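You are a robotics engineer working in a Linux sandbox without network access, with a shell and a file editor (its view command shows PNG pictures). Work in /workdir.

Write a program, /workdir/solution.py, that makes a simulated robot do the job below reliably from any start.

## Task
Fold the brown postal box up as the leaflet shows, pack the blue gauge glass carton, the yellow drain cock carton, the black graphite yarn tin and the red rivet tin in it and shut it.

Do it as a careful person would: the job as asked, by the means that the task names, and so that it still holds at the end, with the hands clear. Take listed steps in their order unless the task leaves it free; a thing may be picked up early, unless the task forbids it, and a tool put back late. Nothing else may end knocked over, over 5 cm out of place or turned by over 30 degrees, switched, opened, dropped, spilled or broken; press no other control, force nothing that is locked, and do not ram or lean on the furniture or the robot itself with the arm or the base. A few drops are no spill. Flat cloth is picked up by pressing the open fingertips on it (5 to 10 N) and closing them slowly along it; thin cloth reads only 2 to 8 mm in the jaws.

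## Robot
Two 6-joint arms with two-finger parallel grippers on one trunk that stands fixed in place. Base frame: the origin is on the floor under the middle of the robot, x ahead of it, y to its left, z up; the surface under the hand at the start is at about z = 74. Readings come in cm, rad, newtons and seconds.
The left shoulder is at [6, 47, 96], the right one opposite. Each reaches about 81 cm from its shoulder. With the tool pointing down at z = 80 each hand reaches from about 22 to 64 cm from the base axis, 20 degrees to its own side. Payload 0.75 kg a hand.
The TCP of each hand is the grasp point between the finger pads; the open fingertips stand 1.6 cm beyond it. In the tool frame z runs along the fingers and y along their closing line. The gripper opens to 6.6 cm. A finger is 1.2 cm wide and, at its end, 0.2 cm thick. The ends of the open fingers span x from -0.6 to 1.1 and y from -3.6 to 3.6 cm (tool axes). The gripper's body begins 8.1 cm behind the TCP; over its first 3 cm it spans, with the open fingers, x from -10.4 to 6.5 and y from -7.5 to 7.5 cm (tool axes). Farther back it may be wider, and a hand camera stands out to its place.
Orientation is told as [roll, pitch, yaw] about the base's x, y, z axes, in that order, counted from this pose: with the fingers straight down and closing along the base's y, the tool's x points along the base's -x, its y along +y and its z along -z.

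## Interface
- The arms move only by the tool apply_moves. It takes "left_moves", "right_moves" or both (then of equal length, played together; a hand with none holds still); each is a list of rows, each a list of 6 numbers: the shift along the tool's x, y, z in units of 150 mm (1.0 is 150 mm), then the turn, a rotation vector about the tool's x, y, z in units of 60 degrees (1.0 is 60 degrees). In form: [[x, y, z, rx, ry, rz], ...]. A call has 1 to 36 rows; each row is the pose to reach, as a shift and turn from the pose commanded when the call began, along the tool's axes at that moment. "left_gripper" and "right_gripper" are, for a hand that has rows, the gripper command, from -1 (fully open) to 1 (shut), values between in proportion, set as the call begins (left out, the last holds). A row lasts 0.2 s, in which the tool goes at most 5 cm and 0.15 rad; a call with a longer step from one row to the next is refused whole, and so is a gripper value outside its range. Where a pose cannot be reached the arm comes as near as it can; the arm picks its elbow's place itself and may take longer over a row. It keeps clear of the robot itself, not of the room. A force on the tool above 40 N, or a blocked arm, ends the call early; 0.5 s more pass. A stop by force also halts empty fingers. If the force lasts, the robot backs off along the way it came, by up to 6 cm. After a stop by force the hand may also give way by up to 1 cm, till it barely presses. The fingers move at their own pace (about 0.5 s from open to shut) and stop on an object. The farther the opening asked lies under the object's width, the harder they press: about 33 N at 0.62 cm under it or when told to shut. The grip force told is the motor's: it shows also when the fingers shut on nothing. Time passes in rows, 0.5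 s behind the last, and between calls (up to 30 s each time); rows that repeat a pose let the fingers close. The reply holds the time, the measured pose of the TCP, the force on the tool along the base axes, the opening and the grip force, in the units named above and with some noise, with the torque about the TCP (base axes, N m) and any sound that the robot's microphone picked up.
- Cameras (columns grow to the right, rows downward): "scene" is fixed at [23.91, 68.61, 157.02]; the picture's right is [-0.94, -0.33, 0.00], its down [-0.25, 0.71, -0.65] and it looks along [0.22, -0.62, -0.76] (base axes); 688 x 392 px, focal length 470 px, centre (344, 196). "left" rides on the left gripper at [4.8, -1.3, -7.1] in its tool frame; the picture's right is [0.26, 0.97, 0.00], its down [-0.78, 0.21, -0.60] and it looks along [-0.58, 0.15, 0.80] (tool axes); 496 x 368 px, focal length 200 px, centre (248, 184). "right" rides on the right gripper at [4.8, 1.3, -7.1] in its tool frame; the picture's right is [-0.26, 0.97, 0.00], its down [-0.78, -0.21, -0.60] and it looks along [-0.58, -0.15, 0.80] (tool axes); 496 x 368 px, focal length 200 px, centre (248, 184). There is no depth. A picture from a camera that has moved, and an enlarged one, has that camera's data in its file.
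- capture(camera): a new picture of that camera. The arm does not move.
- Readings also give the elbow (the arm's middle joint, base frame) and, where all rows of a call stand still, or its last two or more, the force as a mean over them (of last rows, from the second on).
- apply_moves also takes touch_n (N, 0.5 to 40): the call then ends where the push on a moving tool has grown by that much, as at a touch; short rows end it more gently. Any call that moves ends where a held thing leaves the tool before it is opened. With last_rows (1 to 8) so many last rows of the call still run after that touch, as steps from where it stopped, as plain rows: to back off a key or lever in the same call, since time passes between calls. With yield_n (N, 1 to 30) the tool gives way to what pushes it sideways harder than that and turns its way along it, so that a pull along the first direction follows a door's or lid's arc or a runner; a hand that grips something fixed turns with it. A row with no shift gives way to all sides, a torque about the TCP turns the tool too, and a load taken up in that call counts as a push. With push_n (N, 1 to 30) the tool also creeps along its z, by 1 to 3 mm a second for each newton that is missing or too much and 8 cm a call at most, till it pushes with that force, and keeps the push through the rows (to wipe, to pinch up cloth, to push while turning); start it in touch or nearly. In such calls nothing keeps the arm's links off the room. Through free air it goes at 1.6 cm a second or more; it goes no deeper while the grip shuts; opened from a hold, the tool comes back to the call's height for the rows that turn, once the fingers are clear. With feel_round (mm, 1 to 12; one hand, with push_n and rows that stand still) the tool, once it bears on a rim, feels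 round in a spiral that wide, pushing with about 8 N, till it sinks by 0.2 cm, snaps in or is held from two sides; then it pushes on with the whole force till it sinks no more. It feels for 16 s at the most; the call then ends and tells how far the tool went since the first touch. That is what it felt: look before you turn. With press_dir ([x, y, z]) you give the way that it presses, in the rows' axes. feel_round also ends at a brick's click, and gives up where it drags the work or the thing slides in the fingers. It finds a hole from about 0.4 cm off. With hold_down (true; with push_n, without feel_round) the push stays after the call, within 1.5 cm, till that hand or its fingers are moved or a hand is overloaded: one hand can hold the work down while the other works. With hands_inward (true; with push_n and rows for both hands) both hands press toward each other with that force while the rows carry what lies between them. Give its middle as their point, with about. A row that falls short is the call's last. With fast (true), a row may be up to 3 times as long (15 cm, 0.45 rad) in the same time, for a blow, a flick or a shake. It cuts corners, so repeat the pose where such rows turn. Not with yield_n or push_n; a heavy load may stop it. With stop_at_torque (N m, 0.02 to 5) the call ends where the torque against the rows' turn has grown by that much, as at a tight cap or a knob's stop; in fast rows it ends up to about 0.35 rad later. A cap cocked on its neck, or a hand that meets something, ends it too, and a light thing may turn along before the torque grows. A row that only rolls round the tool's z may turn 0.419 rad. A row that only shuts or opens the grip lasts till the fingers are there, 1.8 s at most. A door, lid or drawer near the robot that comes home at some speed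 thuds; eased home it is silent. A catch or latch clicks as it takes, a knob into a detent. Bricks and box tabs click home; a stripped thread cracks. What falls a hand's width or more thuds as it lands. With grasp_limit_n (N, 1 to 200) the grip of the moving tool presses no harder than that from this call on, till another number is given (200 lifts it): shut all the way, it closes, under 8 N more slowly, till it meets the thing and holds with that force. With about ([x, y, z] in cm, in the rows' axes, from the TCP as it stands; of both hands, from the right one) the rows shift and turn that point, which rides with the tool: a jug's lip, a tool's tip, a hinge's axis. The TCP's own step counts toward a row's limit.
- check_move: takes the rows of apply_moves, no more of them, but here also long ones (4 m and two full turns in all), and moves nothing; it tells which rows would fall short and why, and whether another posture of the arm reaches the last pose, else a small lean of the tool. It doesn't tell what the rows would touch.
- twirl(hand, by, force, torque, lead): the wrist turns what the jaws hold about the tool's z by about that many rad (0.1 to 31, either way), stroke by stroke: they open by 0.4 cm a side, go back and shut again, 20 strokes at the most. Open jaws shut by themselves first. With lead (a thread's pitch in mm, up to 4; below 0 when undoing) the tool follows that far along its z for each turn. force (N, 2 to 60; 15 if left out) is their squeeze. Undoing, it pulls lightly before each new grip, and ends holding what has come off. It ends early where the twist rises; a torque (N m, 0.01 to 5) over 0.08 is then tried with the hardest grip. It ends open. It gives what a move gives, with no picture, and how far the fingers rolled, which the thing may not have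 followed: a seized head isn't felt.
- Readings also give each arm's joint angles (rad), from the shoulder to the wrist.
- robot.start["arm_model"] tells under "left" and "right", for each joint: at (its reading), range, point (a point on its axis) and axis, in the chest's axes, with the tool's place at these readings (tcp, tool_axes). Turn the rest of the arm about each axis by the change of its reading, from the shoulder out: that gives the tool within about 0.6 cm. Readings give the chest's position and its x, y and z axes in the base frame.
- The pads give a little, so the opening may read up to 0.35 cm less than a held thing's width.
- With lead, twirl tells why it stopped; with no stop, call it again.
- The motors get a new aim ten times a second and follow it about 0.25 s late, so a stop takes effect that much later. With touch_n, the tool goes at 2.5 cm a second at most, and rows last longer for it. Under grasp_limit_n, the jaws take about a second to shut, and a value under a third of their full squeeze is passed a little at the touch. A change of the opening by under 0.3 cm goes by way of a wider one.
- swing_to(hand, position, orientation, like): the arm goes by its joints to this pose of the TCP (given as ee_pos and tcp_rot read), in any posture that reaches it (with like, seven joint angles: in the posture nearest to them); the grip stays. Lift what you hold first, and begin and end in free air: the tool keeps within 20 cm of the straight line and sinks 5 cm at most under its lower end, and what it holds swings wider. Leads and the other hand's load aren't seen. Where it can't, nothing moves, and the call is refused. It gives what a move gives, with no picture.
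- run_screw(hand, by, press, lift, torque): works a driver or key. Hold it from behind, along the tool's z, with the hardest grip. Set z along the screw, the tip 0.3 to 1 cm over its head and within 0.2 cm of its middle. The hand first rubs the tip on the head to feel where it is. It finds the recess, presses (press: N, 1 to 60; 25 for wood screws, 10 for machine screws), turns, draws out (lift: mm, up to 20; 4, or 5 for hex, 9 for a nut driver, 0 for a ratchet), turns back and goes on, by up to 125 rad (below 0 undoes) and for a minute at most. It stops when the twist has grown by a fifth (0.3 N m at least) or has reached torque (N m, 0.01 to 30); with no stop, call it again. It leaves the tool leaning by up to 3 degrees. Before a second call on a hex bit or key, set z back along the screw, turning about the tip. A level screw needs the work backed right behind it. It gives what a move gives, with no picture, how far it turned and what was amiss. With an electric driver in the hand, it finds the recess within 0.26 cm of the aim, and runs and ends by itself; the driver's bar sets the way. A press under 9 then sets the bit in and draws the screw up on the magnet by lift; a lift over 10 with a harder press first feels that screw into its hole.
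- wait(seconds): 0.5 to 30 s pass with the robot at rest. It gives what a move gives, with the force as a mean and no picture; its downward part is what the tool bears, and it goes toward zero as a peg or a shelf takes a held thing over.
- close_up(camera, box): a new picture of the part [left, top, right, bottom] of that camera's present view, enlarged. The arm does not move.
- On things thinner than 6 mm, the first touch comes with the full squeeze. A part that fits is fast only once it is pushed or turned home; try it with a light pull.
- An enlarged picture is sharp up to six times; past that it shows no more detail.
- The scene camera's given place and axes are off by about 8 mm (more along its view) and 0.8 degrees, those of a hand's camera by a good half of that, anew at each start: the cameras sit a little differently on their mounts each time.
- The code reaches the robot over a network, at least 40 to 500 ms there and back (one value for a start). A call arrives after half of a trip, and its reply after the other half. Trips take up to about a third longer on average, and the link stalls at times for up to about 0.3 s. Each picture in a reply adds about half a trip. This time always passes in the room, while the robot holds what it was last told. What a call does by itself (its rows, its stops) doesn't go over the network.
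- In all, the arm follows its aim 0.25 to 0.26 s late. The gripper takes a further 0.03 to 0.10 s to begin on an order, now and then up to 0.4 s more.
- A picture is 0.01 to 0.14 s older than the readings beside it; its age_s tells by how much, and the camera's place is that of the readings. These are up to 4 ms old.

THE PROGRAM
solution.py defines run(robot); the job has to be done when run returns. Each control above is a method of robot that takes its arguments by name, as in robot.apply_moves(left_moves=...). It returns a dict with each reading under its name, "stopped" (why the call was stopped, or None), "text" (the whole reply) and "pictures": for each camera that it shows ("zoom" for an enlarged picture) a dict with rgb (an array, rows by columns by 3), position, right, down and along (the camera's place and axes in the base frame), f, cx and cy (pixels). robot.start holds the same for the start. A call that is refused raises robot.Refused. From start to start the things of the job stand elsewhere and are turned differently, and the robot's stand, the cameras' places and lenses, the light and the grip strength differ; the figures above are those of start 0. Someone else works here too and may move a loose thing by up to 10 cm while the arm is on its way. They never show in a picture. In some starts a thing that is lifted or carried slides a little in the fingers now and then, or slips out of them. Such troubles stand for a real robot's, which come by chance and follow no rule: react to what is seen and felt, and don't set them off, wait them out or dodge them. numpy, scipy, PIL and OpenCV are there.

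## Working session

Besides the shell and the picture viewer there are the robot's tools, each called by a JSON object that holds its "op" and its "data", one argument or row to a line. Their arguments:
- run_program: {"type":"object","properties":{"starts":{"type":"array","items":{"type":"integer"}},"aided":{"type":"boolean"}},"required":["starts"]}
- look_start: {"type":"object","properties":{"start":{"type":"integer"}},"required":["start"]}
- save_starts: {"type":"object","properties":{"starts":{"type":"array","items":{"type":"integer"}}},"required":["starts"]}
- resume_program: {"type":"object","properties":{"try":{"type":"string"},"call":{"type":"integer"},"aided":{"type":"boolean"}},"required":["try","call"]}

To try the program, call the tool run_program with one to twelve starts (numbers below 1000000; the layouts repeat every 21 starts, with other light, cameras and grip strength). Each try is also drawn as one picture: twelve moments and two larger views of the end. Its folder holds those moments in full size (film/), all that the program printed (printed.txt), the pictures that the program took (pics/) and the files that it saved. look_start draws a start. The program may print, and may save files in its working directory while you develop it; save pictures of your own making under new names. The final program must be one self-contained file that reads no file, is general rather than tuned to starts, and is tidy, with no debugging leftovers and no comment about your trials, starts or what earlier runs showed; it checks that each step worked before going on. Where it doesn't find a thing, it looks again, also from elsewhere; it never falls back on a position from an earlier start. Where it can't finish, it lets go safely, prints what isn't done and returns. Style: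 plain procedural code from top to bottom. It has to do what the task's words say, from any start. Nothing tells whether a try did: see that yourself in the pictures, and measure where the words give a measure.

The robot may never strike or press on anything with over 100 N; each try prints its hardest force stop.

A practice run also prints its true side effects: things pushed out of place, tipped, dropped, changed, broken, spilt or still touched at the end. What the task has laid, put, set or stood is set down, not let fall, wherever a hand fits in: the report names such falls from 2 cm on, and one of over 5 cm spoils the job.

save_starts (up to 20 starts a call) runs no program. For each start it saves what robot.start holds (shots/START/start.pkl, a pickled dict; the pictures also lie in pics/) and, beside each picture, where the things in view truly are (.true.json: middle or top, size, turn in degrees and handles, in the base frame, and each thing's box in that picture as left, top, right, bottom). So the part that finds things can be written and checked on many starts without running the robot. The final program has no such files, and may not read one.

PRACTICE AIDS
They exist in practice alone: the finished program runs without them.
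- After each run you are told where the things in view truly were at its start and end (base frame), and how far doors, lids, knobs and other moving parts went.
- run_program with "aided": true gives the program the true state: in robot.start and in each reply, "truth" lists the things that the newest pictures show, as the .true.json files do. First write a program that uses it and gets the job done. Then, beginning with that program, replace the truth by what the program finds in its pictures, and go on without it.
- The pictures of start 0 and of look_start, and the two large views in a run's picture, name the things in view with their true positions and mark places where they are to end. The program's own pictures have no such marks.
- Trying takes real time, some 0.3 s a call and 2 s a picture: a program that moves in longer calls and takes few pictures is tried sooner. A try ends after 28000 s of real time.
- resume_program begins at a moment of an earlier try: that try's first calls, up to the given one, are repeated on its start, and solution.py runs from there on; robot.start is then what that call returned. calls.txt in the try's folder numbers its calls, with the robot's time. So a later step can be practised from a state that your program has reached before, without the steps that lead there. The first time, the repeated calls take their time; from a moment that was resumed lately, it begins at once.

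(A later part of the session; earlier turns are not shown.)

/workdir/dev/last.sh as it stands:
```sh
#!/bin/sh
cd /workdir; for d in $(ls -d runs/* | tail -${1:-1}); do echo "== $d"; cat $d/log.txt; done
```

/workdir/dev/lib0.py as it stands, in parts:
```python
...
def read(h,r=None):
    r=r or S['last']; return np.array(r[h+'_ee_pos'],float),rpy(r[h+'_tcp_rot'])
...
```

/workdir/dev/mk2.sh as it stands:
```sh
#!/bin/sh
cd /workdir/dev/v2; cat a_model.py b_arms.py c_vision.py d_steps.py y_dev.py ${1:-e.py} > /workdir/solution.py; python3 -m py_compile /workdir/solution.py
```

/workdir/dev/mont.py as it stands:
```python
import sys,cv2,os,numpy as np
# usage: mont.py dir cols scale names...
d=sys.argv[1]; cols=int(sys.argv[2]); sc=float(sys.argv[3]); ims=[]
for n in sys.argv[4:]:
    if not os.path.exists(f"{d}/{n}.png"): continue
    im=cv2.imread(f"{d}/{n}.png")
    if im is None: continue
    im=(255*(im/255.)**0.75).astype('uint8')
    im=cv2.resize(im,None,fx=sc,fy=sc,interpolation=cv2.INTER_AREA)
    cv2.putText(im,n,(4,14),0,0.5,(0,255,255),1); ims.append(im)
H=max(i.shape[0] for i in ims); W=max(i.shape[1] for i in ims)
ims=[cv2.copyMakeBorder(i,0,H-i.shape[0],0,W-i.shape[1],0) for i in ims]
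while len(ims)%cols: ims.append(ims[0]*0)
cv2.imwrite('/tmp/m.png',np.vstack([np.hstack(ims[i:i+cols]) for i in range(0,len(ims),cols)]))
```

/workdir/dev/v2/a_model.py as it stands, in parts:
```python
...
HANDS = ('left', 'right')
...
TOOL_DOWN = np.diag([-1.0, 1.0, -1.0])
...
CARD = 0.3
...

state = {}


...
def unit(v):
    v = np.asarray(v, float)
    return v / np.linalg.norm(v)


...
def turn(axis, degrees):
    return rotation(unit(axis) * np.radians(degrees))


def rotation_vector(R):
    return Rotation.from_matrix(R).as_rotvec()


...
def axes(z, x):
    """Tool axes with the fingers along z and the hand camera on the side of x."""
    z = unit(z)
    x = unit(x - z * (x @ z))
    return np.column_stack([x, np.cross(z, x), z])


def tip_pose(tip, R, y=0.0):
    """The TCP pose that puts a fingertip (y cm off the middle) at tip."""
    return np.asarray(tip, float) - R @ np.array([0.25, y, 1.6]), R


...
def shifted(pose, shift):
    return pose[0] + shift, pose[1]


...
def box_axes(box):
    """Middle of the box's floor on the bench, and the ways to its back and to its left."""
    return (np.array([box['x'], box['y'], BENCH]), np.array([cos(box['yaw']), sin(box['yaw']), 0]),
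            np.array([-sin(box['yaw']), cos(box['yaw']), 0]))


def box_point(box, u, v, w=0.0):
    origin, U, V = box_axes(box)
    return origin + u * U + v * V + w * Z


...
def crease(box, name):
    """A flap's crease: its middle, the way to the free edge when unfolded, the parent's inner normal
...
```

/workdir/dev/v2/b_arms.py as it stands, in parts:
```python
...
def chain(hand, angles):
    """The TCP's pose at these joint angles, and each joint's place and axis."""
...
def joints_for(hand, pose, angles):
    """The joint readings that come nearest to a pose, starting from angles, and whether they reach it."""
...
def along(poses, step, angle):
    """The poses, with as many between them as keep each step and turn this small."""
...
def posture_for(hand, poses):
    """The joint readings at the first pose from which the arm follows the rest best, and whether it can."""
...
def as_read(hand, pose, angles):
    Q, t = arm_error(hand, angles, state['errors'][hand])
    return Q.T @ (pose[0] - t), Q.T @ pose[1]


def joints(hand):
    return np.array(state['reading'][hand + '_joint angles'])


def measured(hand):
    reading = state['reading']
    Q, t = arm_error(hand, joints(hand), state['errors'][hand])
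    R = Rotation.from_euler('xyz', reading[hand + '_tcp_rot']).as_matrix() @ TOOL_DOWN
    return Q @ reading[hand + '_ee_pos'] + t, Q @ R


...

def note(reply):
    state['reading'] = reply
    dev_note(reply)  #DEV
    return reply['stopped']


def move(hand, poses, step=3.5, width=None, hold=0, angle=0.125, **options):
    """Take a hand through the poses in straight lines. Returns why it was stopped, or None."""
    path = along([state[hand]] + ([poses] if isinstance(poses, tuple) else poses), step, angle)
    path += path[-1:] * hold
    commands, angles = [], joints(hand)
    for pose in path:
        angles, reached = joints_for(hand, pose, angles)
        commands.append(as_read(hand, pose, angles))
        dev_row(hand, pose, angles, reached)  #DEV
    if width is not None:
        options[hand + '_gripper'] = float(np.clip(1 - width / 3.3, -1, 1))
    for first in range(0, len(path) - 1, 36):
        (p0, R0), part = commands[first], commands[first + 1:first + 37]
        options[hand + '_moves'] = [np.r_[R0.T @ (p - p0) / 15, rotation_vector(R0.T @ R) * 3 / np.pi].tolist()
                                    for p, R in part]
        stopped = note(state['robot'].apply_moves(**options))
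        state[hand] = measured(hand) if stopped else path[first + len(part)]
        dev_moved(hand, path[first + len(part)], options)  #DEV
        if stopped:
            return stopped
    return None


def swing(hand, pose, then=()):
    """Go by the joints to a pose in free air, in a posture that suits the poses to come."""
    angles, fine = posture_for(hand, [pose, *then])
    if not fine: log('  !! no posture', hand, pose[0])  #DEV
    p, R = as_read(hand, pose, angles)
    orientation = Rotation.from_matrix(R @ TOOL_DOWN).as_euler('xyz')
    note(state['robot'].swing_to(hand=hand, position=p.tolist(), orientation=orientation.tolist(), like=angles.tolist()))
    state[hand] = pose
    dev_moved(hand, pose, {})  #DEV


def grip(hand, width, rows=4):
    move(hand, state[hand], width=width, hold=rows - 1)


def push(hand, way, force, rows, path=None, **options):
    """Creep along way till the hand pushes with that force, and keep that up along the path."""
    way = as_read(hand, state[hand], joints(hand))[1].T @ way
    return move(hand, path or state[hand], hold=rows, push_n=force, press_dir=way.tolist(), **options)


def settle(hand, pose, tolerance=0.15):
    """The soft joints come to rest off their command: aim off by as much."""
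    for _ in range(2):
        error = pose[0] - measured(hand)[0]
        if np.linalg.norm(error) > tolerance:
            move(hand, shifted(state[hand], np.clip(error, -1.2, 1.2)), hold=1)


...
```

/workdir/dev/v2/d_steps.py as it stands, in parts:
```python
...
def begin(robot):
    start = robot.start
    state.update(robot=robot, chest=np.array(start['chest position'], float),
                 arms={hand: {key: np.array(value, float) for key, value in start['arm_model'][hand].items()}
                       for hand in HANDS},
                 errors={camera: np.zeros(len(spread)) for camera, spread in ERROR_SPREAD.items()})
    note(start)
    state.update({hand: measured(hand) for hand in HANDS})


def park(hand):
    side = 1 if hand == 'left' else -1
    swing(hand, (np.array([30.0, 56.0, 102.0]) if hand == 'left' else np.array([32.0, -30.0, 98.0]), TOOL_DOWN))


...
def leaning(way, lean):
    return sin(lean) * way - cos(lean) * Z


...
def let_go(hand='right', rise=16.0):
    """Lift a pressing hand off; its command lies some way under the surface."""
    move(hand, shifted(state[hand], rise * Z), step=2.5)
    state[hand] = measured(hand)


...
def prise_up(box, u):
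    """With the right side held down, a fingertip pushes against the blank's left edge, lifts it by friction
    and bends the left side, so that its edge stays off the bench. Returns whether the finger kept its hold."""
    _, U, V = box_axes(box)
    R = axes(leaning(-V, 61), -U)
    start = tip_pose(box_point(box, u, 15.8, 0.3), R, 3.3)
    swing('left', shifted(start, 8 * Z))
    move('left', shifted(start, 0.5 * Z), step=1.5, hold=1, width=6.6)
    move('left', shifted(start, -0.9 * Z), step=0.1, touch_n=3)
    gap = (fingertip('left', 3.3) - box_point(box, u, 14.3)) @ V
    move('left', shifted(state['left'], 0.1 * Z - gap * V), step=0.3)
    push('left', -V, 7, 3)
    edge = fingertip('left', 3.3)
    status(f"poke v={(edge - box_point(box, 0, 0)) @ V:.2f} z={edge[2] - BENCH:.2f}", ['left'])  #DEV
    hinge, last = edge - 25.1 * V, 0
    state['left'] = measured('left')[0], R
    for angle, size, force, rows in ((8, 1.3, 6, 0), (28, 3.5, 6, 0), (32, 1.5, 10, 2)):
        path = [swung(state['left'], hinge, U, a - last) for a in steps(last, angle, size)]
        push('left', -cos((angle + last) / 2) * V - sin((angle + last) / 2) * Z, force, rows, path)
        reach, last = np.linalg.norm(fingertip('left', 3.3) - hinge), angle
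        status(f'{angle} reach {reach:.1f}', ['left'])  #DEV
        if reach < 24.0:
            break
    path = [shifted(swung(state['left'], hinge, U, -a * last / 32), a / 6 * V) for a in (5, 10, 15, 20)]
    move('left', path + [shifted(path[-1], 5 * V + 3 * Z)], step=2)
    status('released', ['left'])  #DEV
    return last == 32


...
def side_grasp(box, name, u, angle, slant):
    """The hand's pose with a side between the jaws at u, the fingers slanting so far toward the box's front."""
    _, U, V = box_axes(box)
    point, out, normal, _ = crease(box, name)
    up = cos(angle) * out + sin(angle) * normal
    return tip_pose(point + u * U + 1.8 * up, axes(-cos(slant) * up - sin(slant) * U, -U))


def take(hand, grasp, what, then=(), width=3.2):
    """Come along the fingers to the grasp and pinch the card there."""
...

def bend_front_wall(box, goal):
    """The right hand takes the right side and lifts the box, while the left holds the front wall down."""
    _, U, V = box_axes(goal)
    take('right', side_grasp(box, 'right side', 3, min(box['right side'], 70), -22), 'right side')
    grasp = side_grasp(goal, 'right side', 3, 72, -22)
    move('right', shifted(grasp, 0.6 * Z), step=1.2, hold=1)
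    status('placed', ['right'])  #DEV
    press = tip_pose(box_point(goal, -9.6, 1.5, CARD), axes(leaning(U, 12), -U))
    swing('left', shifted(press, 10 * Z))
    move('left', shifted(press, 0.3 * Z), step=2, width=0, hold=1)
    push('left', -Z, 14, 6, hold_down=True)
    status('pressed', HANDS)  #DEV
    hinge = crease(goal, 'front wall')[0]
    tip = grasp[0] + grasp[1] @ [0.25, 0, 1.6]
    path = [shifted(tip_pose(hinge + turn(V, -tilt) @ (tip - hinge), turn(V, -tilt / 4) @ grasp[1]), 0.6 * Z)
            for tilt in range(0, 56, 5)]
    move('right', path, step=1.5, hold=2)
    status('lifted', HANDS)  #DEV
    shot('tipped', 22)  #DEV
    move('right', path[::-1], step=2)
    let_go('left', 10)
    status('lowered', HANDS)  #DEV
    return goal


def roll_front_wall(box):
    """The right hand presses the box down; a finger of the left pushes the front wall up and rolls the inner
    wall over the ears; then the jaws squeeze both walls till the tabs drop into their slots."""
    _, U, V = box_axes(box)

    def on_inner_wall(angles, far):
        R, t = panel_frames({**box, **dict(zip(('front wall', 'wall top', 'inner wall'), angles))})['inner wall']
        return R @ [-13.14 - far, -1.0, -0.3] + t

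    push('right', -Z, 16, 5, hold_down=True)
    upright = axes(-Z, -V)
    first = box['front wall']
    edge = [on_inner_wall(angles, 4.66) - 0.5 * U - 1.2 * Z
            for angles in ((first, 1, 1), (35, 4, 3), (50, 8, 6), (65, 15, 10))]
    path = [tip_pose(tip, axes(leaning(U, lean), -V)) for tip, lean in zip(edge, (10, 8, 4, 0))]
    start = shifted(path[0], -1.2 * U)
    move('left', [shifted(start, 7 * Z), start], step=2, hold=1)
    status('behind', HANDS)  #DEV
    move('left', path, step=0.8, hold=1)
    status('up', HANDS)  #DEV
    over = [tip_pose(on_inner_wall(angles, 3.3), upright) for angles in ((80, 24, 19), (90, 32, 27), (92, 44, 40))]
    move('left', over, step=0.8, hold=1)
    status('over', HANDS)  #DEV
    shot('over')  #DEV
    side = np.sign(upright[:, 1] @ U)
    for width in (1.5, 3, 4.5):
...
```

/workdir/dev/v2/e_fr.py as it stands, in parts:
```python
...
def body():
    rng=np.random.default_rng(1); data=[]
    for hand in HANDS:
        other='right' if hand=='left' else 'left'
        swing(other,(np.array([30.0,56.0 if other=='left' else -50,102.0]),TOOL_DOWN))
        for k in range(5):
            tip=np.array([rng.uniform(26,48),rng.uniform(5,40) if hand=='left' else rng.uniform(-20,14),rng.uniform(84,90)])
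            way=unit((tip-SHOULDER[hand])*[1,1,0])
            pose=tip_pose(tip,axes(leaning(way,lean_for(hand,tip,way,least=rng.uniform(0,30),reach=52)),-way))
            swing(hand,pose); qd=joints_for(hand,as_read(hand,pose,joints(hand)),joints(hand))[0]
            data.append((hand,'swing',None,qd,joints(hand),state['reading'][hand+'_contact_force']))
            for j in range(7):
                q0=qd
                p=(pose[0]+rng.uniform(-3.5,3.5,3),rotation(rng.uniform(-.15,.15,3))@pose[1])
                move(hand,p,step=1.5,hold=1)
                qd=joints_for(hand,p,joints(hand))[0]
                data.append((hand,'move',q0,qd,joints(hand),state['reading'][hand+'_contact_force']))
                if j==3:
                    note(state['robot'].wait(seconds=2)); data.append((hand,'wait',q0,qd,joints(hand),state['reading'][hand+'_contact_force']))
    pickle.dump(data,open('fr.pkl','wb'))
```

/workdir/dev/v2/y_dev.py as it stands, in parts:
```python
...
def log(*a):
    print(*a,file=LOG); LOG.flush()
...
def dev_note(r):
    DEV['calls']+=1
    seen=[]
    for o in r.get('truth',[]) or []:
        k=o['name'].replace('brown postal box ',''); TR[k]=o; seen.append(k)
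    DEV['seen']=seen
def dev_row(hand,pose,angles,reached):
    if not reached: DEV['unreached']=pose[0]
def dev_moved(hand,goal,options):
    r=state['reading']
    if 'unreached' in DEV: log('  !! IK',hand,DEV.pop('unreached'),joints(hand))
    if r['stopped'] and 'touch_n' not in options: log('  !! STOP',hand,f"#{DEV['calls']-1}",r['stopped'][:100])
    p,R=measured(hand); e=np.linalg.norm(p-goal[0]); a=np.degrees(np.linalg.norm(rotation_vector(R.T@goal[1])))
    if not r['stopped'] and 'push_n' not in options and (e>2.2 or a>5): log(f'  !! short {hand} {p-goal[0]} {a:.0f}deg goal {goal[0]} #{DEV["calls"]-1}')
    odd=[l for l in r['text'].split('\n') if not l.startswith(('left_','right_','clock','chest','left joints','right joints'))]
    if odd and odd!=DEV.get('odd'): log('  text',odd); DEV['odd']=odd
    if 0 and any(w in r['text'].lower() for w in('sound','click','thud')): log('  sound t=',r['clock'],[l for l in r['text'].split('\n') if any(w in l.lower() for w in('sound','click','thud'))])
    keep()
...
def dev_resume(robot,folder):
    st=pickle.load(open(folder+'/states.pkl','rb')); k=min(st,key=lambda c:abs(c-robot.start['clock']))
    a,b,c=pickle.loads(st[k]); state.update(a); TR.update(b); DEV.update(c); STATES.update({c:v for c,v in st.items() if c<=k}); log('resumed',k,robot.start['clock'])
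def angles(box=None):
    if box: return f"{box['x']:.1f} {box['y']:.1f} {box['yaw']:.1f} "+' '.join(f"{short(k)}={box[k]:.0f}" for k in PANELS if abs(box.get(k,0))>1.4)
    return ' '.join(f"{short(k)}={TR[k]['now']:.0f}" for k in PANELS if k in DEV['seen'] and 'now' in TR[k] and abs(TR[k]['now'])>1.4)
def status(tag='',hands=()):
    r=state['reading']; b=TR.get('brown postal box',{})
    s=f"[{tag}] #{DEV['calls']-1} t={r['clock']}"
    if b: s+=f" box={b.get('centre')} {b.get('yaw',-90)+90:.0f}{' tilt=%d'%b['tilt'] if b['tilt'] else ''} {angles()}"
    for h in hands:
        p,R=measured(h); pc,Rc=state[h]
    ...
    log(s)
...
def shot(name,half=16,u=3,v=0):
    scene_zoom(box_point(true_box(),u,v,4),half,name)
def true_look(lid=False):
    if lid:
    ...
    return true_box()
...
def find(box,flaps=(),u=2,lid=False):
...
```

```bash
cd /workdir/dev/v2; python3 - <<'E'
s=open('b_arms.py').read()
a=s.index('def note(reply):'); b=s.index('def grip(')
s=s[:a]+'''def note(reply):
    state['reading'] = reply
    dev_note(reply)  #DEV
    return reply['stopped'] or ('out of reach' if 'out of reach' in reply['text'] else None)


def command_for(hand, pose, angles, drift):
    """The command that brings the soft joints to this pose: it leads each joint by its friction, the way it
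    has been moving (drift, -1 to 1), and lifts shoulder and elbow by their sag."""
    p0, R0, points, ways = chain(hand, angles)
    lever = np.cross(ways, p0 - points)[:, 2]
    p1, R1 = chain(hand, angles + (FRICTION + LOAD_FRICTION * np.abs(lever)) * drift + SAG * lever)[:2]
    p, R = as_read(hand, pose, angles)
    return p + p1 - p0, R1 @ R0.T @ R


def take_up(hand):
    """After a stop the hand is commanded to where it stands."""
    pose = measured(hand)
    state['aim'][hand] = {'command': as_read(hand, pose, joints(hand)), 'drift': np.zeros(7)}
    state[hand] = pose


def move(hand, poses, step=3.5, width=None, hold=0, angle=0.115, **options):
    """Take a hand through the poses in straight lines. Returns why it was stopped, or None."""
    path = along([state[hand]] + ([poses] if isinstance(poses, tuple) else poses), step, angle)
    path = path[1:] + path[-1:] * hold
    aims, drift, angles = [], state['aim'][hand]['drift'], joints_for(hand, state[hand], joints(hand))[0]
    for pose in path:
        last, (angles, reached) = angles, joints_for(hand, pose, angles)
        drift = np.clip(drift + np.clip((angles - last) * 100, -1, 1), -1, 1)
        aims.append({'command': command_for(hand, pose, angles, drift), 'drift': drift})
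        dev_row(hand, pose, angles, reached)  #DEV
    if width is not None:
        options[hand + '_gripper'] = float(np.clip(1 - width / 3.3, -1, 1))
    for first in range(0, len(path), 36):
        (p0, R0), part = state['aim'][hand]['command'], aims[first:first + 36]
        options[hand + '_moves'] = [np.r_[R0.T @ (p - p0) / 15, rotation_vector(R0.T @ R) * 3 / np.pi].tolist()
                                    for p, R in (aim['command'] for aim in part)]
        stopped = note(state['robot'].apply_moves(**options))
        state[hand], state['aim'][hand] = path[first + len(part) - 1], part[-1]
        if stopped:
            take_up(hand)
        dev_moved(hand, path[first + len(part) - 1], options)  #DEV
        if stopped:
            return stopped
    return None


def swing(hand, pose, then=()):
    """Go by the joints to a pose in free air, in a posture that suits the poses to come."""
    angles, fine = posture_for(hand, [pose, *then])
    if not fine: log('  !! no posture', hand, pose[0])  #DEV
    drift = np.clip((angles - joints(hand)) * 50, -1, 1)
    p, R = command_for(hand, pose, angles, drift)
    orientation = Rotation.from_matrix(R @ TOOL_DOWN).as_euler('xyz')
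    note(state['robot'].swing_to(hand=hand, position=p.tolist(), orientation=orientation.tolist(), like=angles.tolist()))
    state[hand], state['aim'][hand] = pose, {'command': (p, R), 'drift': drift}
    dev_moved(hand, pose, {})  #DEV


'''+s[b:]
s=s.replace("np.clip(error, -1.2, 1.2)","np.clip(error, -2, 2)")
open('b_arms.py','w').write(s)
s=open('a_model.py').read()
s=s.replace("state = {}\n","""# How far a joint trails its command (rad), and per cm of lever: the friction under load, and the sag.
FRICTION = np.array([2, 0, 0, 0, 3, 3, 3]) * 1e-3
LOAD_FRICTION = np.array([0, 0.25, 0, 0.25, 0, 0, 0]) * 1e-3
SAG = np.array([0, 0.34, 0, 0.25, 0, 0, 0]) * 1e-3

state = {'aim': {}}
""")
open('a_model.py','w').write(s)
s=open('d_steps.py').read()
s=s.replace("    state.update({hand: measured(hand) for hand in HANDS})","    for hand in HANDS:\n        take_up(hand)")
s=s.replace('''    move(hand, shifted(state[hand], rise * Z), step=2.5)
    state[hand] = measured(hand)''','''    move(hand, shifted(state[hand], rise * Z), step=2.5)
    swing(hand, measured(hand))''')
s=s.replace('''    state['left'] = measured('left')[0], R
''','''    shift = measured('left')[0] - state['left'][0]
    state['left'], aim = shifted(state['left'], shift), state['aim']['left']
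    aim['command'] = shifted(aim['command'], shift)
''')
a=s.index('def bend_front_wall'); b=s.index('def roll_front_wall')
s=s[:a]+'''def bend_front_wall(box, goal):
    """The right hand takes the right side and lifts the box, while the left holds the front wall down."""
    _, U, V = box_axes(goal)
    take('right', side_grasp(box, 'right side', 3, min(box['right side'], 70), -22), 'right side')
    grasp = side_grasp(goal, 'right side', 3, 72, -22)
    move('right', [shifted(state['right'], 1.0 * Z), shifted(grasp, 1.0 * Z)], step=1.2, hold=1)
    settle('right', shifted(grasp, 1.0 * Z), 0.3)
    status('placed', ['right'])  #DEV
    press = tip_pose(box_point(goal, -9.6, 1.5, CARD), axes(leaning(U, 12), -U))
    swing('left', shifted(press, 10 * Z))
    move('left', shifted(press, 0.1 * Z), step=2, width=0, hold=1)
    push('left', -Z, 14, 6, hold_down=True)
    status('pressed', HANDS)  #DEV
    hinge = crease(goal, 'front wall')[0]
    tip = grasp[0] + grasp[1] @ [0.25, 0, 1.6]
    path = [shifted(tip_pose(hinge + turn(V, -tilt) @ (tip - hinge), turn(V, -tilt / 4) @ grasp[1]), 0.6 * Z)
            for tilt in range(0, 66, 5)]
    move('right', path, step=1.5, hold=2)
    status('lifted', HANDS)  #DEV
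    shot('tipped', 22)  #DEV
    move('right', path[:6:-1], step=2)
    move('left', [shifted(state['left'], 5 * Z - 1.0 * U), shifted(state['left'], 12 * Z - 2 * U)], step=1.5)
    status('off', HANDS)  #DEV
    move('right', path[6::-1], step=2)
    status('lowered', HANDS)  #DEV
    return goal


'''+s[b:]
s=s.replace("    move('left', [shifted(start, 7 * Z), start], step=2, hold=1)\n    status('behind'","    swing('left', shifted(start, 8 * Z), path)\n    move('left', start, step=2, hold=1)\n    status('behind'")
s=s.replace("zip(edge, (10, 8, 4, 0))","zip(edge, (0, 0, 0, 0))").replace("start = shifted(path[0], -1.2 * U)","start = shifted(path[0], -0.9 * U)")
open('d_steps.py','w').write(s)
s=open('y_dev.py').read()
s=s.replace("log('resumed',k,robot.start['clock'])","log('resumed',k,robot.start['clock'])\n    for h in HANDS:\n        if h not in state['aim']: state['aim'][h]={'command':as_read(h,state[h],joints(h)),'drift':np.zeros(7)}")
s=s.replace("(e>2.2 or a>5)","(e>1.5 or a>5)")
open('y_dev.py','w').write(s)
E
cat > e.py <<'E'
RESUME='/workdir/runs/036_start10'
def body():
    box=true_look()
    box=bend_front_wall(box,{**box,'x':40,'y':19.2,'yaw':0})
    box=true_look()
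    roll_front_wall(box)
    grip('right',3); let_go('right',14)
    shot('c'); status('end')
E
sh ../mk2.sh
```

```text
(no output)
```

{"op": "resume_program", "data": {
  "try": "036_start10",
  "call": 159,
  "aided": true
}}

```text
start 10: the program ran to its end; ended at 349 s after 35 calls; force stops 2, the hardest at 40 N; side effects: none; picture: runs/039_start10/film.png
truly, at the start (base frame, cm): brown postal box middle [42.6, 28.2, 74.1], turned -63.0 degrees; blue gauge glass carton middle [43.2, -1.3, 76.0], turned -82.0 degrees; brown postal box inside top [42.8, 28.2, 74.3], turned -63.0 degrees; yellow drain cock carton middle [31.6, -2.5, 76.0], turned -82.0 degrees; black graphite yarn tin middle [44.5, -10.4, 75.9], turned -82.0 degrees; red rivet tin middle [32.9, -11.6, 75.9], turned -82.0 degrees; order board middle [37.6, -5.9, 74.5], turned -82.0 degrees; brown postal box front wall middle [33.6, 23.6, 74.1], turned to -0.0 degrees (shut 90.0, open 0.0); brown postal box wall top middle [31.2, 22.3, 74.1], turned to -0.0 degrees (shut 90.0, open 0.0); brown postal box inner wall middle [28.8, 21.1, 74.1], turned to -0.0 degrees (shut 90.0, open 0.0); brown postal box right front ear middle [39.2, 12.3, 74.1], turned to -0.0 degrees (shut 90.0, open 0.0); brown postal box right side middle [48.3, 17.0, 74.1], turned to 0.0 degrees (shut 90.0, open 0.0); brown postal box left front ear middle [27.8, 34.7, 74.1], turned to -0.0 degrees (shut 90.0, open 0.0); brown postal box left side middle [36.9, 39.4, 74.1], turned to 0.0 degrees (shut 90.0, open 0.0); brown postal box back wall middle [51.6, 32.7, 74.1], turned to -0.0 degrees (shut 90.0, open 0.0); brown postal box right back ear middle [57.2, 21.5, 74.1], turned to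 0.0 degrees (shut 90.0, open 0.0)
truly, at the end (base frame, cm): brown postal box middle [41.1, 21.2, 74.2], turned -90.0 degrees; blue gauge glass carton middle [43.2, -1.3, 76.0], turned -82.0 degrees; brown postal box inside top [41.3, 21.2, 74.3], turned -90.0 degrees; yellow drain cock carton middle [31.6, -2.5, 76.0], turned -82.0 degrees; black graphite yarn tin middle [44.5, -10.4, 75.9], turned -82.0 degrees; red rivet tin middle [32.9, -11.6, 75.9], turned -82.0 degrees; brown postal box right front ear middle [33.2, 12.7, 77.5], turned to 77.4 degrees (shut 90.0, open 0.0); brown postal box front wall middle [31.0, 21.1, 74.3], turned to 3.2 degrees (shut 90.0, open 0.0); brown postal box left front ear middle [33.2, 29.6, 77.5], turned to 79.7 degrees (shut 90.0, open 0.0); brown postal box wall top middle [28.3, 21.0, 74.4], turned to 1.3 degrees (shut 90.0, open 0.0); brown postal box right side middle [41.2, 10.1, 76.4], turned to 67.8 degrees (shut 90.0, open 0.0); brown postal box inner wall middle [25.6, 21.0, 74.7], turned to 1.3 degrees (shut 90.0, open 0.0); brown postal box right back ear middle [49.1, 12.6, 77.4], turned to 76.4 degrees (shut 90.0, open 0.0); brown postal box left side middle [41.0, 32.3, 76.3], turned to 65.0 degrees (shut 90.0, open 0.0); brown postal box left back ear middle [49.1, 30.0, 77.4], turned to 74.8 degrees (shut 90.0, open 0.0); brown postal box back wall middle [51.2, 21.2, 74.2], turned to 0.1 degrees (shut 90.0, open 0.0)
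truly, parts that move: brown postal box front wall turns from 90 (shut) to 0 (open) degrees: -0 at the start, -0 to 14.7 on the way, 3.2 at the end; brown postal box wall top turns from 90 (shut) to 0 (open) degrees: -0 at the start, -0.7 to 5 on the way, 1.3 at the end; brown postal box inner wall turns from 90 (shut) to 0 (open) degrees: -0 at the start, -0.8 to 2.1 on the way, 1.3 at the end; brown postal box right front ear turns from 90 (shut) to 0 (open) degrees: -0 at the start, -0 to 77.4 on the way, 77.4 at the end; brown postal box right side turns from 90 (shut) to 0 (open) degrees: 0 at the start, 0 to 73.6 on the way, 67.8 at the end; brown postal box left front ear turns from 90 (shut) to 0 (open) degrees: -0 at the start, -0 to 79.8 on the way, 79.7 at the end; brown postal box left side turns from 90 (shut) to 0 (open) degrees: 0 at the start, 0 to 65 on the way, 65 at the end; brown postal box back wall turns from 90 (shut) to 0 (open) degrees: -0 at the start, -1.5 to 0.3 on the way, 0.1 at the end
```

```bash
cd /workdir; sh dev/last.sh; python3 dev/mont.py $(ls -d runs/*|tail -1) 2 0.8 tipped over down c; tail -5 $(ls -d runs/*|tail -1)/calls.txt
```

```text
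== runs/039_start10
resumed 290.3 290.3
[around] #165 t=297.8 box=[37.5, 21.6, 74.2] -2 rs=73 lfe=80 rfe=77 rbe=77 | r off=[ 0.  0. -0.] F=[-10. -20.   3.] w=3.21
[placed] #168 t=302.4 box=[39.8, 19.3, 74.5] 0 tilt=2 rs=70 lfe=80 rfe=77 rbe=76 | r off=[-0.3  0.  -0.1] F=[10. 18. -6.] w=0.18
[pressed] #171 t=308.0 box=[40.0, 19.3, 74.7] 1 tilt=4 ls=65 rs=72 lfe=80 rfe=77 rbe=76 fw=4 | l off=[ 0.2 -0.2  0.4] F=[-2.  1. 17.] w=0.0 | r off=[-0.2  0.  -0. ] F=[ 9. 16. -8.] w=0.19
  !! STOP right #172 stopped in row 9 (right hand): the force on the tool passed its limit at 40 N (the readings are from
  text ['stops so far: 1, the hardest at 40 N', 'stopped in row 9 (right hand): the force on the tool passed its limit at 40 N (the readings are from after the stop); the commanded pose is now the measured one']
[lifted] #172 t=310.5 box=[39.4, 18.4, 76.4] -3 tilt=16 ls=65 rs=74 lfe=80 rfe=77 rbe=76 fw=15 | l off=[-0.1 -0.5  0.4] F=[-1. -1.  3.] w=0.0 | r off=[0. 0. 0.] F=[ -6. -10.   2.] w=0.18
  !! STOP right #174 stopped in row 4 (right hand): the force on the tool passed its limit at 40 N (the readings are from
  text ['stops so far: 2, the hardest at 40 N', 'stopped in row 4 (right hand): the force on the tool passed its limit at 40 N (the readings are from after the stop); the commanded pose is now the measured one']
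  text ['stops so far: 2, the hardest at 40 N']
[off] #175 t=314.9 box=[39.0, 17.8, 77.6] -5 tilt=21 ls=65 rs=73 lfe=80 rfe=77 rbe=76 fw=14 wt=5 iw=2 bw=-2 | l off=[-0.2 -0.6  0.9] F=[-0. -0. -7.] w=0.0 | r off=[0.  0.1 0.1] F=[ -6. -12.   2.] w=0.18
  !! short right [0.22 0.94 1.47] 2deg goal [42.63  8.   77.96] #176
[lowered] #176 t=317.3 box=[41.4, 20.5, 75.3] -3 tilt=9 rs=70 lfe=80 rfe=77 rbe=76 fw=9 bw=-2 | l off=[-0.2 -0.6  1. ] F=[ 1. -1. -6.] w=0.0 | r off=[0.2 0.9 1.5] F=[-12. -19.   3.] w=0.18
  text ["left hand out of reach, approached as far as the arm can: row 4 (row 4: the arm would meet the robot's body; short by 0.7 cm and 0.0 rad)", 'stops so far: 2, the hardest at 40 N']
[behind] #179 t=322.9 box=[41.1, 21.1, 74.1] 0 rs=69 lfe=80 rfe=77 rbe=76 fw=3 | l off=[0. 0. 0.] F=[-1. -2.  4.] w=0.0 | r off=[ 1.1  1.5 -0.1] F=[ -8. -14.  18.] w=0.18
  !! short left [-8.57  0.29 -7.51] 0deg goal [30.77 20.31 84.23] #180
  text ["left hand out of reach, approached as far as the arm can: row 1 (row 1: the arm would meet the robot's body; short by 0.9 cm and 0.017 rad)", 'stops so far: 2, the hardest at 40 N']
[up] #180 t=324.0 box=[41.2, 21.1, 74.1] 0 rs=68 lfe=80 rfe=77 rbe=76 fw=3 | l off=[0. 0. 0.] F=[ 1. -2.  5.] w=0.0 | r off=[ 1.1  1.6 -0.1] F=[ -8. -13.  18.] w=0.18
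  text ['stops so far: 2, the hardest at 40 N']
[over] #181 t=329.9 box=[41.1, 21.2, 74.1] 0 ls=65 rs=68 lfe=80 rfe=77 lbe=75 rbe=76 fw=3 | l off=[0.  0.  0.1] F=[-6.  5.  3.] w=0.0 | r off=[ 1.2  1.6 -0.2] F=[ -7. -14.  18.] w=0.18
[open] #185 t=333.8 box=[41.1, 21.2, 74.1] 0 ls=65 rs=68 lfe=80 rfe=77 rbe=76 fw=3 | l off=[-0.1  0.   0.1] F=[ 9. -9. -5.] w=4.51 | r off=[ 1.2  1.7 -0.1] F=[ -6. -10.  17.] w=0.18
[down] #186 t=336.4 box=[41.1, 21.2, 74.1] 0 ls=65 rs=68 lfe=80 rfe=77 rbe=76 fw=3 | l off=[ 0.1 -0.   0.3] F=[ 3. -2.  4.] w=4.51 | r off=[ 1.2  1.7 -0.1] F=[-4. -8. 16.] w=0.18
[in] #188 t=338.3 box=[41.1, 21.3, 74.1] 0 ls=65 rs=68 lfe=80 rfe=77 rbe=76 fw=3 | l off=[ 0.1 -0.   0.2] F=[ 3. -2.  4.] w=2.62 | r off=[ 1.2  1.7 -0.1] F=[-2. -2. 17.] w=0.18
[squeezed] #189 t=340.1 box=[41.1, 21.3, 74.1] 0 ls=65 rs=68 lfe=80 rfe=77 rbe=76 fw=3 | l off=[0.1 0.  0. ] F=[-2.  1.  4.] w=0.01 | r off=[ 1.2  1.7 -0.1] F=[-1. -2. 16.] w=0.18
[released] #191 t=344.3 box=[41.1, 21.3, 74.1] 1 ls=65 rs=68 lfe=80 rfe=77 rbe=76 fw=3 | l off=[-0.1  0.3  0. ] F=[ 0. -1. -7.] w=3.51
  !! short right [ 0.89  1.38 -1.63] 3deg goal [42.63  8.   77.96] #192
  !! short right [ 0.36  0.46 -2.81] 2deg goal [42.63  8.   91.96] #193
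[end] #195 t=349.0 box=[41.1, 21.2, 74.2] 0 ls=65 rs=68 lfe=80 rfe=77 lbe=75 rbe=76 fw=3
190 344.3 s apply_moves
191 346.0 s apply_moves
192 348.0 s apply_moves
193 349.0 s swing_to
194 349.2 s close_up
```

View /tmp/m.png

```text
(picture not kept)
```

```bash
cd /workdir/dev/v2; cat > e_k.py <<'E'
RESUME=None
def ok(hand,pose):
    p0,R0=state['aim'][hand]['command']; p,R=pose
    r=state['robot'].check_move(**{hand+'_moves':[np.r_[R0.T@(p-p0)/15,rotation_vector(R0.T@R)*3/np.pi].tolist()]})
    DEV['txt']=r['text']
    return 'short' not in r['text']
def body():
    park('right'); park('left'); grip('left',0); grip('right',0)
    for hand,y in (('left',19),('left',30),('right',12)):
        for cname,cam in (('cam-V',-Y),('cam-U',-X),('cam+U',X)):
            if hand=='right' and cname=='cam+U': continue
            for lean in (-20,0,20):
                z=leaning(X,lean) if hand=='left' else unit(leaning(X,lean)+0.45*Y)
                R=axes(z,cam); out=[]
                try: swing(hand,tip_pose([32,y,90],R))
                except Exception as e: log('refused',hand,cname,lean); continue
                for h in (75.2,79):
                    lo,hi=16,32
                    for k in range(4):
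                        mid=(lo+hi)/2
                        if ok(hand,tip_pose([mid,y,h],R)): hi=mid
                        else: lo=mid; why=DEV['txt']
                    out.append(hi)
                log(hand,y,cname,lean,out,why[why.find('(')+1:][:50])
        park(hand)
E
sh ../mk2.sh e_k.py
```

```text
(no output)
```

{"op": "run_program", "data": {
  "starts": [10],
  "aided": true
}}

```text
start 10: the program ran to its end; ended at 99 s after 207 calls; force stops 0; side effects: none; picture: runs/040_start10/film.png
truly, at the start (base frame, cm): brown postal box middle [42.6, 28.2, 74.1], turned -63.0 degrees; blue gauge glass carton middle [43.2, -1.3, 76.0], turned -82.0 degrees; brown postal box inside top [42.8, 28.2, 74.3], turned -63.0 degrees; yellow drain cock carton middle [31.6, -2.5, 76.0], turned -82.0 degrees; black graphite yarn tin middle [44.5, -10.4, 75.9], turned -82.0 degrees; red rivet tin middle [32.9, -11.6, 75.9], turned -82.0 degrees; order board middle [37.6, -5.9, 74.5], turned -82.0 degrees; brown postal box front wall middle [33.6, 23.6, 74.1], turned to -0.0 degrees (shut 90.0, open 0.0); brown postal box wall top middle [31.2, 22.3, 74.1], turned to -0.0 degrees (shut 90.0, open 0.0); brown postal box inner wall middle [28.8, 21.1, 74.1], turned to -0.0 degrees (shut 90.0, open 0.0); brown postal box right front ear middle [39.2, 12.3, 74.1], turned to -0.0 degrees (shut 90.0, open 0.0); brown postal box right side middle [48.3, 17.0, 74.1], turned to 0.0 degrees (shut 90.0, open 0.0); brown postal box left front ear middle [27.8, 34.7, 74.1], turned to -0.0 degrees (shut 90.0, open 0.0); brown postal box left side middle [36.9, 39.4, 74.1], turned to 0.0 degrees (shut 90.0, open 0.0); brown postal box back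 wall middle [51.6, 32.7, 74.1], turned to -0.0 degrees (shut 90.0, open 0.0); brown postal box right back ear middle [57.2, 21.5, 74.1], turned to 0.0 degrees (shut 90.0, open 0.0)
truly, at the end (base frame, cm): brown postal box middle [42.6, 28.2, 74.1], turned -63.0 degrees; blue gauge glass carton middle [43.2, -1.3, 76.0], turned -82.0 degrees; brown postal box inside top [42.8, 28.2, 74.3], turned -63.0 degrees; yellow drain cock carton middle [31.6, -2.5, 76.0], turned -82.0 degrees; black graphite yarn tin middle [44.5, -10.4, 75.9], turned -82.0 degrees; red rivet tin middle [32.9, -11.6, 75.9], turned -82.0 degrees; brown postal box left side middle [36.9, 39.4, 74.1], turned to 0.0 degrees (shut 90.0, open 0.0); order board middle [37.6, -5.9, 74.5], turned -82.0 degrees; brown postal box left back ear middle [45.9, 43.9, 74.1], turned to 0.0 degrees (shut 90.0, open 0.0); brown postal box left front ear middle [27.8, 34.7, 74.1], turned to -0.0 degrees (shut 90.0, open 0.0); brown postal box left lid wing middle [55.1, 47.5, 74.1], turned to 0.0 degrees (shut 90.0, open 0.0); red club t-shirt middle [54.9, -53.9, 74.2], its own corners (two of the hem, then the upper outer ends) [[31.4, -75.1, 74.2], [26.9, -38.9, 74.3], [64.2, -25.1, 74.3], [70.8, -79.6, 74.3]], the middle of its top edge [77.1, -51.1, 74.2], 100% lying open; brown postal box back wall middle [51.6, 32.7, 74.1], turned to -0.0 degrees (shut 90.0, open 0.0); brown postal box front wall middle [33.6, 23.6, 74.1], turned to -0.0 degrees (shut 90.0, open 0.0); brown postal box wall top middle [31.2, 22.3, 74.1], turned to -0.0 degrees (shut 90.0, open 0.0); brown postal box inner wall middle [28.8, 21.1, 74.1], turned to -0.0 degrees (shut 90.0, open 0.0)
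truly, parts that move: brown postal box front wall turns from 90 (shut) to 0 (open) degrees: -0 at the start, -0 to -0 on the way, -0 at the end; brown postal box wall top turns from 90 (shut) to 0 (open) degrees: -0 at the start, -0 to -0 on the way, -0 at the end; brown postal box inner wall turns from 90 (shut) to 0 (open) degrees: -0 at the start, -0 to -0 on the way, -0 at the end; brown postal box right front ear turns from 90 (shut) to 0 (open) degrees: -0 at the start, -0 to -0 on the way, -0 at the end; brown postal box right side turns from 90 (shut) to 0 (open) degrees: 0 at the start, 0 to 0 on the way, 0 at the end; brown postal box left front ear turns from 90 (shut) to 0 (open) degrees: -0 at the start, -0 to -0 on the way, -0 at the end; brown postal box left side turns from 90 (shut) to 0 (open) degrees: 0 at the start, 0 to 0 on the way, 0 at the end; brown postal box back wall turns from 90 (shut) to 0 (open) degrees: -0 at the start, -0 to -0 on the way, -0 at the end
```

```bash
cd /workdir; sh dev/last.sh | grep -v '!!'
```

```text
== runs/040_start10
left 19 cam-V -20 [18.0, 18.0] row 1: the arm would meet the robot's body; short 
left 19 cam-V 0 [21.0, 20.0] row 1: the arm would meet the robot's body; short 
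left 19 cam-V 20 [32, 30.0] row 1: joint 6 at its end (1 is at the shoulder); 
left 19 cam-U -20 [18.0, 19.0] row 1: the arm would meet the robot's body; short 
left 19 cam-U 0 [21.0, 20.0] row 1: the arm would meet the robot's body; short 
left 19 cam-U 20 [27.0, 22.0] row 1: the arm would meet the robot's body; short 
left 19 cam+U -20 [19.0, 19.0] row 1: the arm would meet the robot's body; short 
left 19 cam+U 0 [21.0, 20.0] row 1: the arm would meet the robot's body; short 
left 19 cam+U 20 [32, 22.0] row 1: the arm would meet the robot's body; short 
left 30 cam-V -20 [18.0, 18.0] row 1: the arm would meet the robot's body; short 
left 30 cam-V 0 [21.0, 20.0] row 1: the arm would meet the robot's body; short 
left 30 cam-V 20 [32, 29.0] row 1: joint 6 at its end (1 is at the shoulder); 
left 30 cam-U -20 [18.0, 19.0] row 1: the arm would meet the robot's body; short 
left 30 cam-U 0 [21.0, 20.0] row 1: the arm would meet the robot's body; short 
left 30 cam-U 20 [27.0, 22.0] row 1: the arm would meet the robot's body; short 
left 30 cam+U -20 [19.0, 19.0] row 1: the arm would meet the robot's body; short 
left 30 cam+U 0 [21.0, 20.0] row 1: the arm would meet the robot's body; short 
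left 30 cam+U 20 [32, 22.0] row 1: the arm would meet the robot's body; short 
refused right cam-V -20
right 12 cam-V 0 [26.0, 20.0] row 1: the arm would meet the robot's body; short 
right 12 cam-V 20 [29.0, 22.0] row 1: the arm would meet the robot's body; short 
refused right cam-U -20
right 12 cam-U 0 [22.0, 20.0] row 1: the arm would meet the robot's body; short 
right 12 cam-U 20 [27.0, 23.0] row 1: the arm would meet the robot's body; short 
```

```bash
cd /workdir/dev/v2; python3 - <<'E'
s=open('d_steps.py').read()
s=s.replace('''    move('left', shifted(press, 0.1 * Z), step=2, width=0, hold=1)
    push('left', -Z, 14, 6, hold_down=True)
''','''    move('left', shifted(press, 0.05 * Z), step=1.5, width=0, hold=1)
''')
s=s.replace("for tilt in range(0, 66, 5)]\n    move('right', path, step=1.5, hold=2)\n","for tilt in range(0, 71, 5)]\n    move('right', path[:8], step=0.6, hold=1)\n    status('half', HANDS)  #DEV\n    move('right', path[8:], step=0.6, hold=2)\n")
s=s.replace("zip(edge, (0, 0, 0, 0))","zip(edge, (-5, -3, 0, 0))")
s=s.replace("    push('right', -Z, 16, 5, hold_down=True)\n","")
open('d_steps.py','w').write(s)
E
cat > e.py <<'E'
RESUME='/workdir/runs/036_start10'
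def body():
    box=true_look()
    box=bend_front_wall(box,{**box,'x':40,'y':18.5,'yaw':0})
    push('right', -Z, 14, 6, hold_down=True); status('held',HANDS)
    box=true_look()
    roll_front_wall(box)
    grip('right',3); let_go('right',14)
    shot('c'); status('end')
E
sh ../mk2.sh
```

```text
(no output)
```

{"op": "resume_program", "data": {
  "try": "036_start10",
  "call": 159,
  "aided": true
}}

```text
start 10: the program ran to its end; ended at 352 s after 35 calls; force stops 5, the hardest at 49 N; side effects: none; picture: runs/041_start10/film.png
truly, at the start (base frame, cm): brown postal box middle [42.6, 28.2, 74.1], turned -63.0 degrees; blue gauge glass carton middle [43.2, -1.3, 76.0], turned -82.0 degrees; brown postal box inside top [42.8, 28.2, 74.3], turned -63.0 degrees; yellow drain cock carton middle [31.6, -2.5, 76.0], turned -82.0 degrees; black graphite yarn tin middle [44.5, -10.4, 75.9], turned -82.0 degrees; red rivet tin middle [32.9, -11.6, 75.9], turned -82.0 degrees; order board middle [37.6, -5.9, 74.5], turned -82.0 degrees; brown postal box front wall middle [33.6, 23.6, 74.1], turned to -0.0 degrees (shut 90.0, open 0.0); brown postal box wall top middle [31.2, 22.3, 74.1], turned to -0.0 degrees (shut 90.0, open 0.0); brown postal box inner wall middle [28.8, 21.1, 74.1], turned to -0.0 degrees (shut 90.0, open 0.0); brown postal box right front ear middle [39.2, 12.3, 74.1], turned to -0.0 degrees (shut 90.0, open 0.0); brown postal box right side middle [48.3, 17.0, 74.1], turned to 0.0 degrees (shut 90.0, open 0.0); brown postal box left front ear middle [27.8, 34.7, 74.1], turned to -0.0 degrees (shut 90.0, open 0.0); brown postal box left side middle [36.9, 39.4, 74.1], turned to 0.0 degrees (shut 90.0,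 open 0.0); brown postal box back wall middle [51.6, 32.7, 74.1], turned to -0.0 degrees (shut 90.0, open 0.0); brown postal box right back ear middle [57.2, 21.5, 74.1], turned to 0.0 degrees (shut 90.0, open 0.0)
truly, at the end (base frame, cm): brown postal box middle [42.8, 19.8, 74.2], turned -93.0 degrees; blue gauge glass carton middle [43.2, -1.3, 76.0], turned -82.0 degrees; brown postal box inside top [43.0, 19.8, 74.3], turned -93.0 degrees; yellow drain cock carton middle [31.6, -2.5, 76.0], turned -82.0 degrees; black graphite yarn tin middle [44.5, -10.4, 75.9], turned -82.0 degrees; red rivet tin middle [32.9, -11.6, 75.9], turned -82.0 degrees; brown postal box inner wall middle [32.6, 20.3, 81.3], turned to 1.4 degrees (shut 90.0, open 0.0); brown postal box wall top middle [32.7, 20.3, 78.7], turned to 26.6 degrees (shut 90.0, open 0.0); brown postal box front wall middle [34.0, 20.2, 76.2], turned to 60.0 degrees (shut 90.0, open 0.0); brown postal box right front ear middle [34.9, 11.8, 77.5], turned to 86.1 degrees (shut 90.0, open 0.0); brown postal box right side middle [42.3, 8.7, 76.4], turned to 67.4 degrees (shut 90.0, open 0.0); brown postal box left front ear middle [35.6, 28.8, 77.6], turned to 82.4 degrees (shut 90.0, open 0.0); brown postal box right back ear middle [50.3, 10.8, 77.4], turned to 76.3 degrees (shut 90.0, open 0.0); brown postal box left side middle [43.4, 31.0, 76.3], turned to 62.8 degrees (shut 90.0, open 0.0); brown postal box left back ear middle [51.3, 28.3, 77.5], turned to 74.8 degrees (shut 90.0, open 0.0); order board middle [37.6, -5.9, 74.5], turned -82.0 degrees
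truly, parts that move: brown postal box front wall turns from 90 (shut) to 0 (open) degrees: -0 at the start, -0 to 106.6 on the way, 60 at the end; brown postal box wall top turns from 90 (shut) to 0 (open) degrees: -0 at the start, -0.7 to 53.3 on the way, 26.6 at the end; brown postal box inner wall turns from 90 (shut) to 0 (open) degrees: -0 at the start, -0.8 to 11 on the way, 1.4 at the end; brown postal box right front ear turns from 90 (shut) to 0 (open) degrees: -0 at the start, -0 to 150.1 on the way, 86.1 at the end; brown postal box right side turns from 90 (shut) to 0 (open) degrees: 0 at the start, 0 to 73.5 on the way, 67.4 at the end; brown postal box left front ear turns from 90 (shut) to 0 (open) degrees: -0 at the start, -0 to 144 on the way, 82.4 at the end; brown postal box left side turns from 90 (shut) to 0 (open) degrees: 0 at the start, 0 to 65 on the way, 62.8 at the end; brown postal box back wall turns from 90 (shut) to 0 (open) degrees: -0 at the start, -1.5 to 0.2 on the way, -0.1 at the end
```

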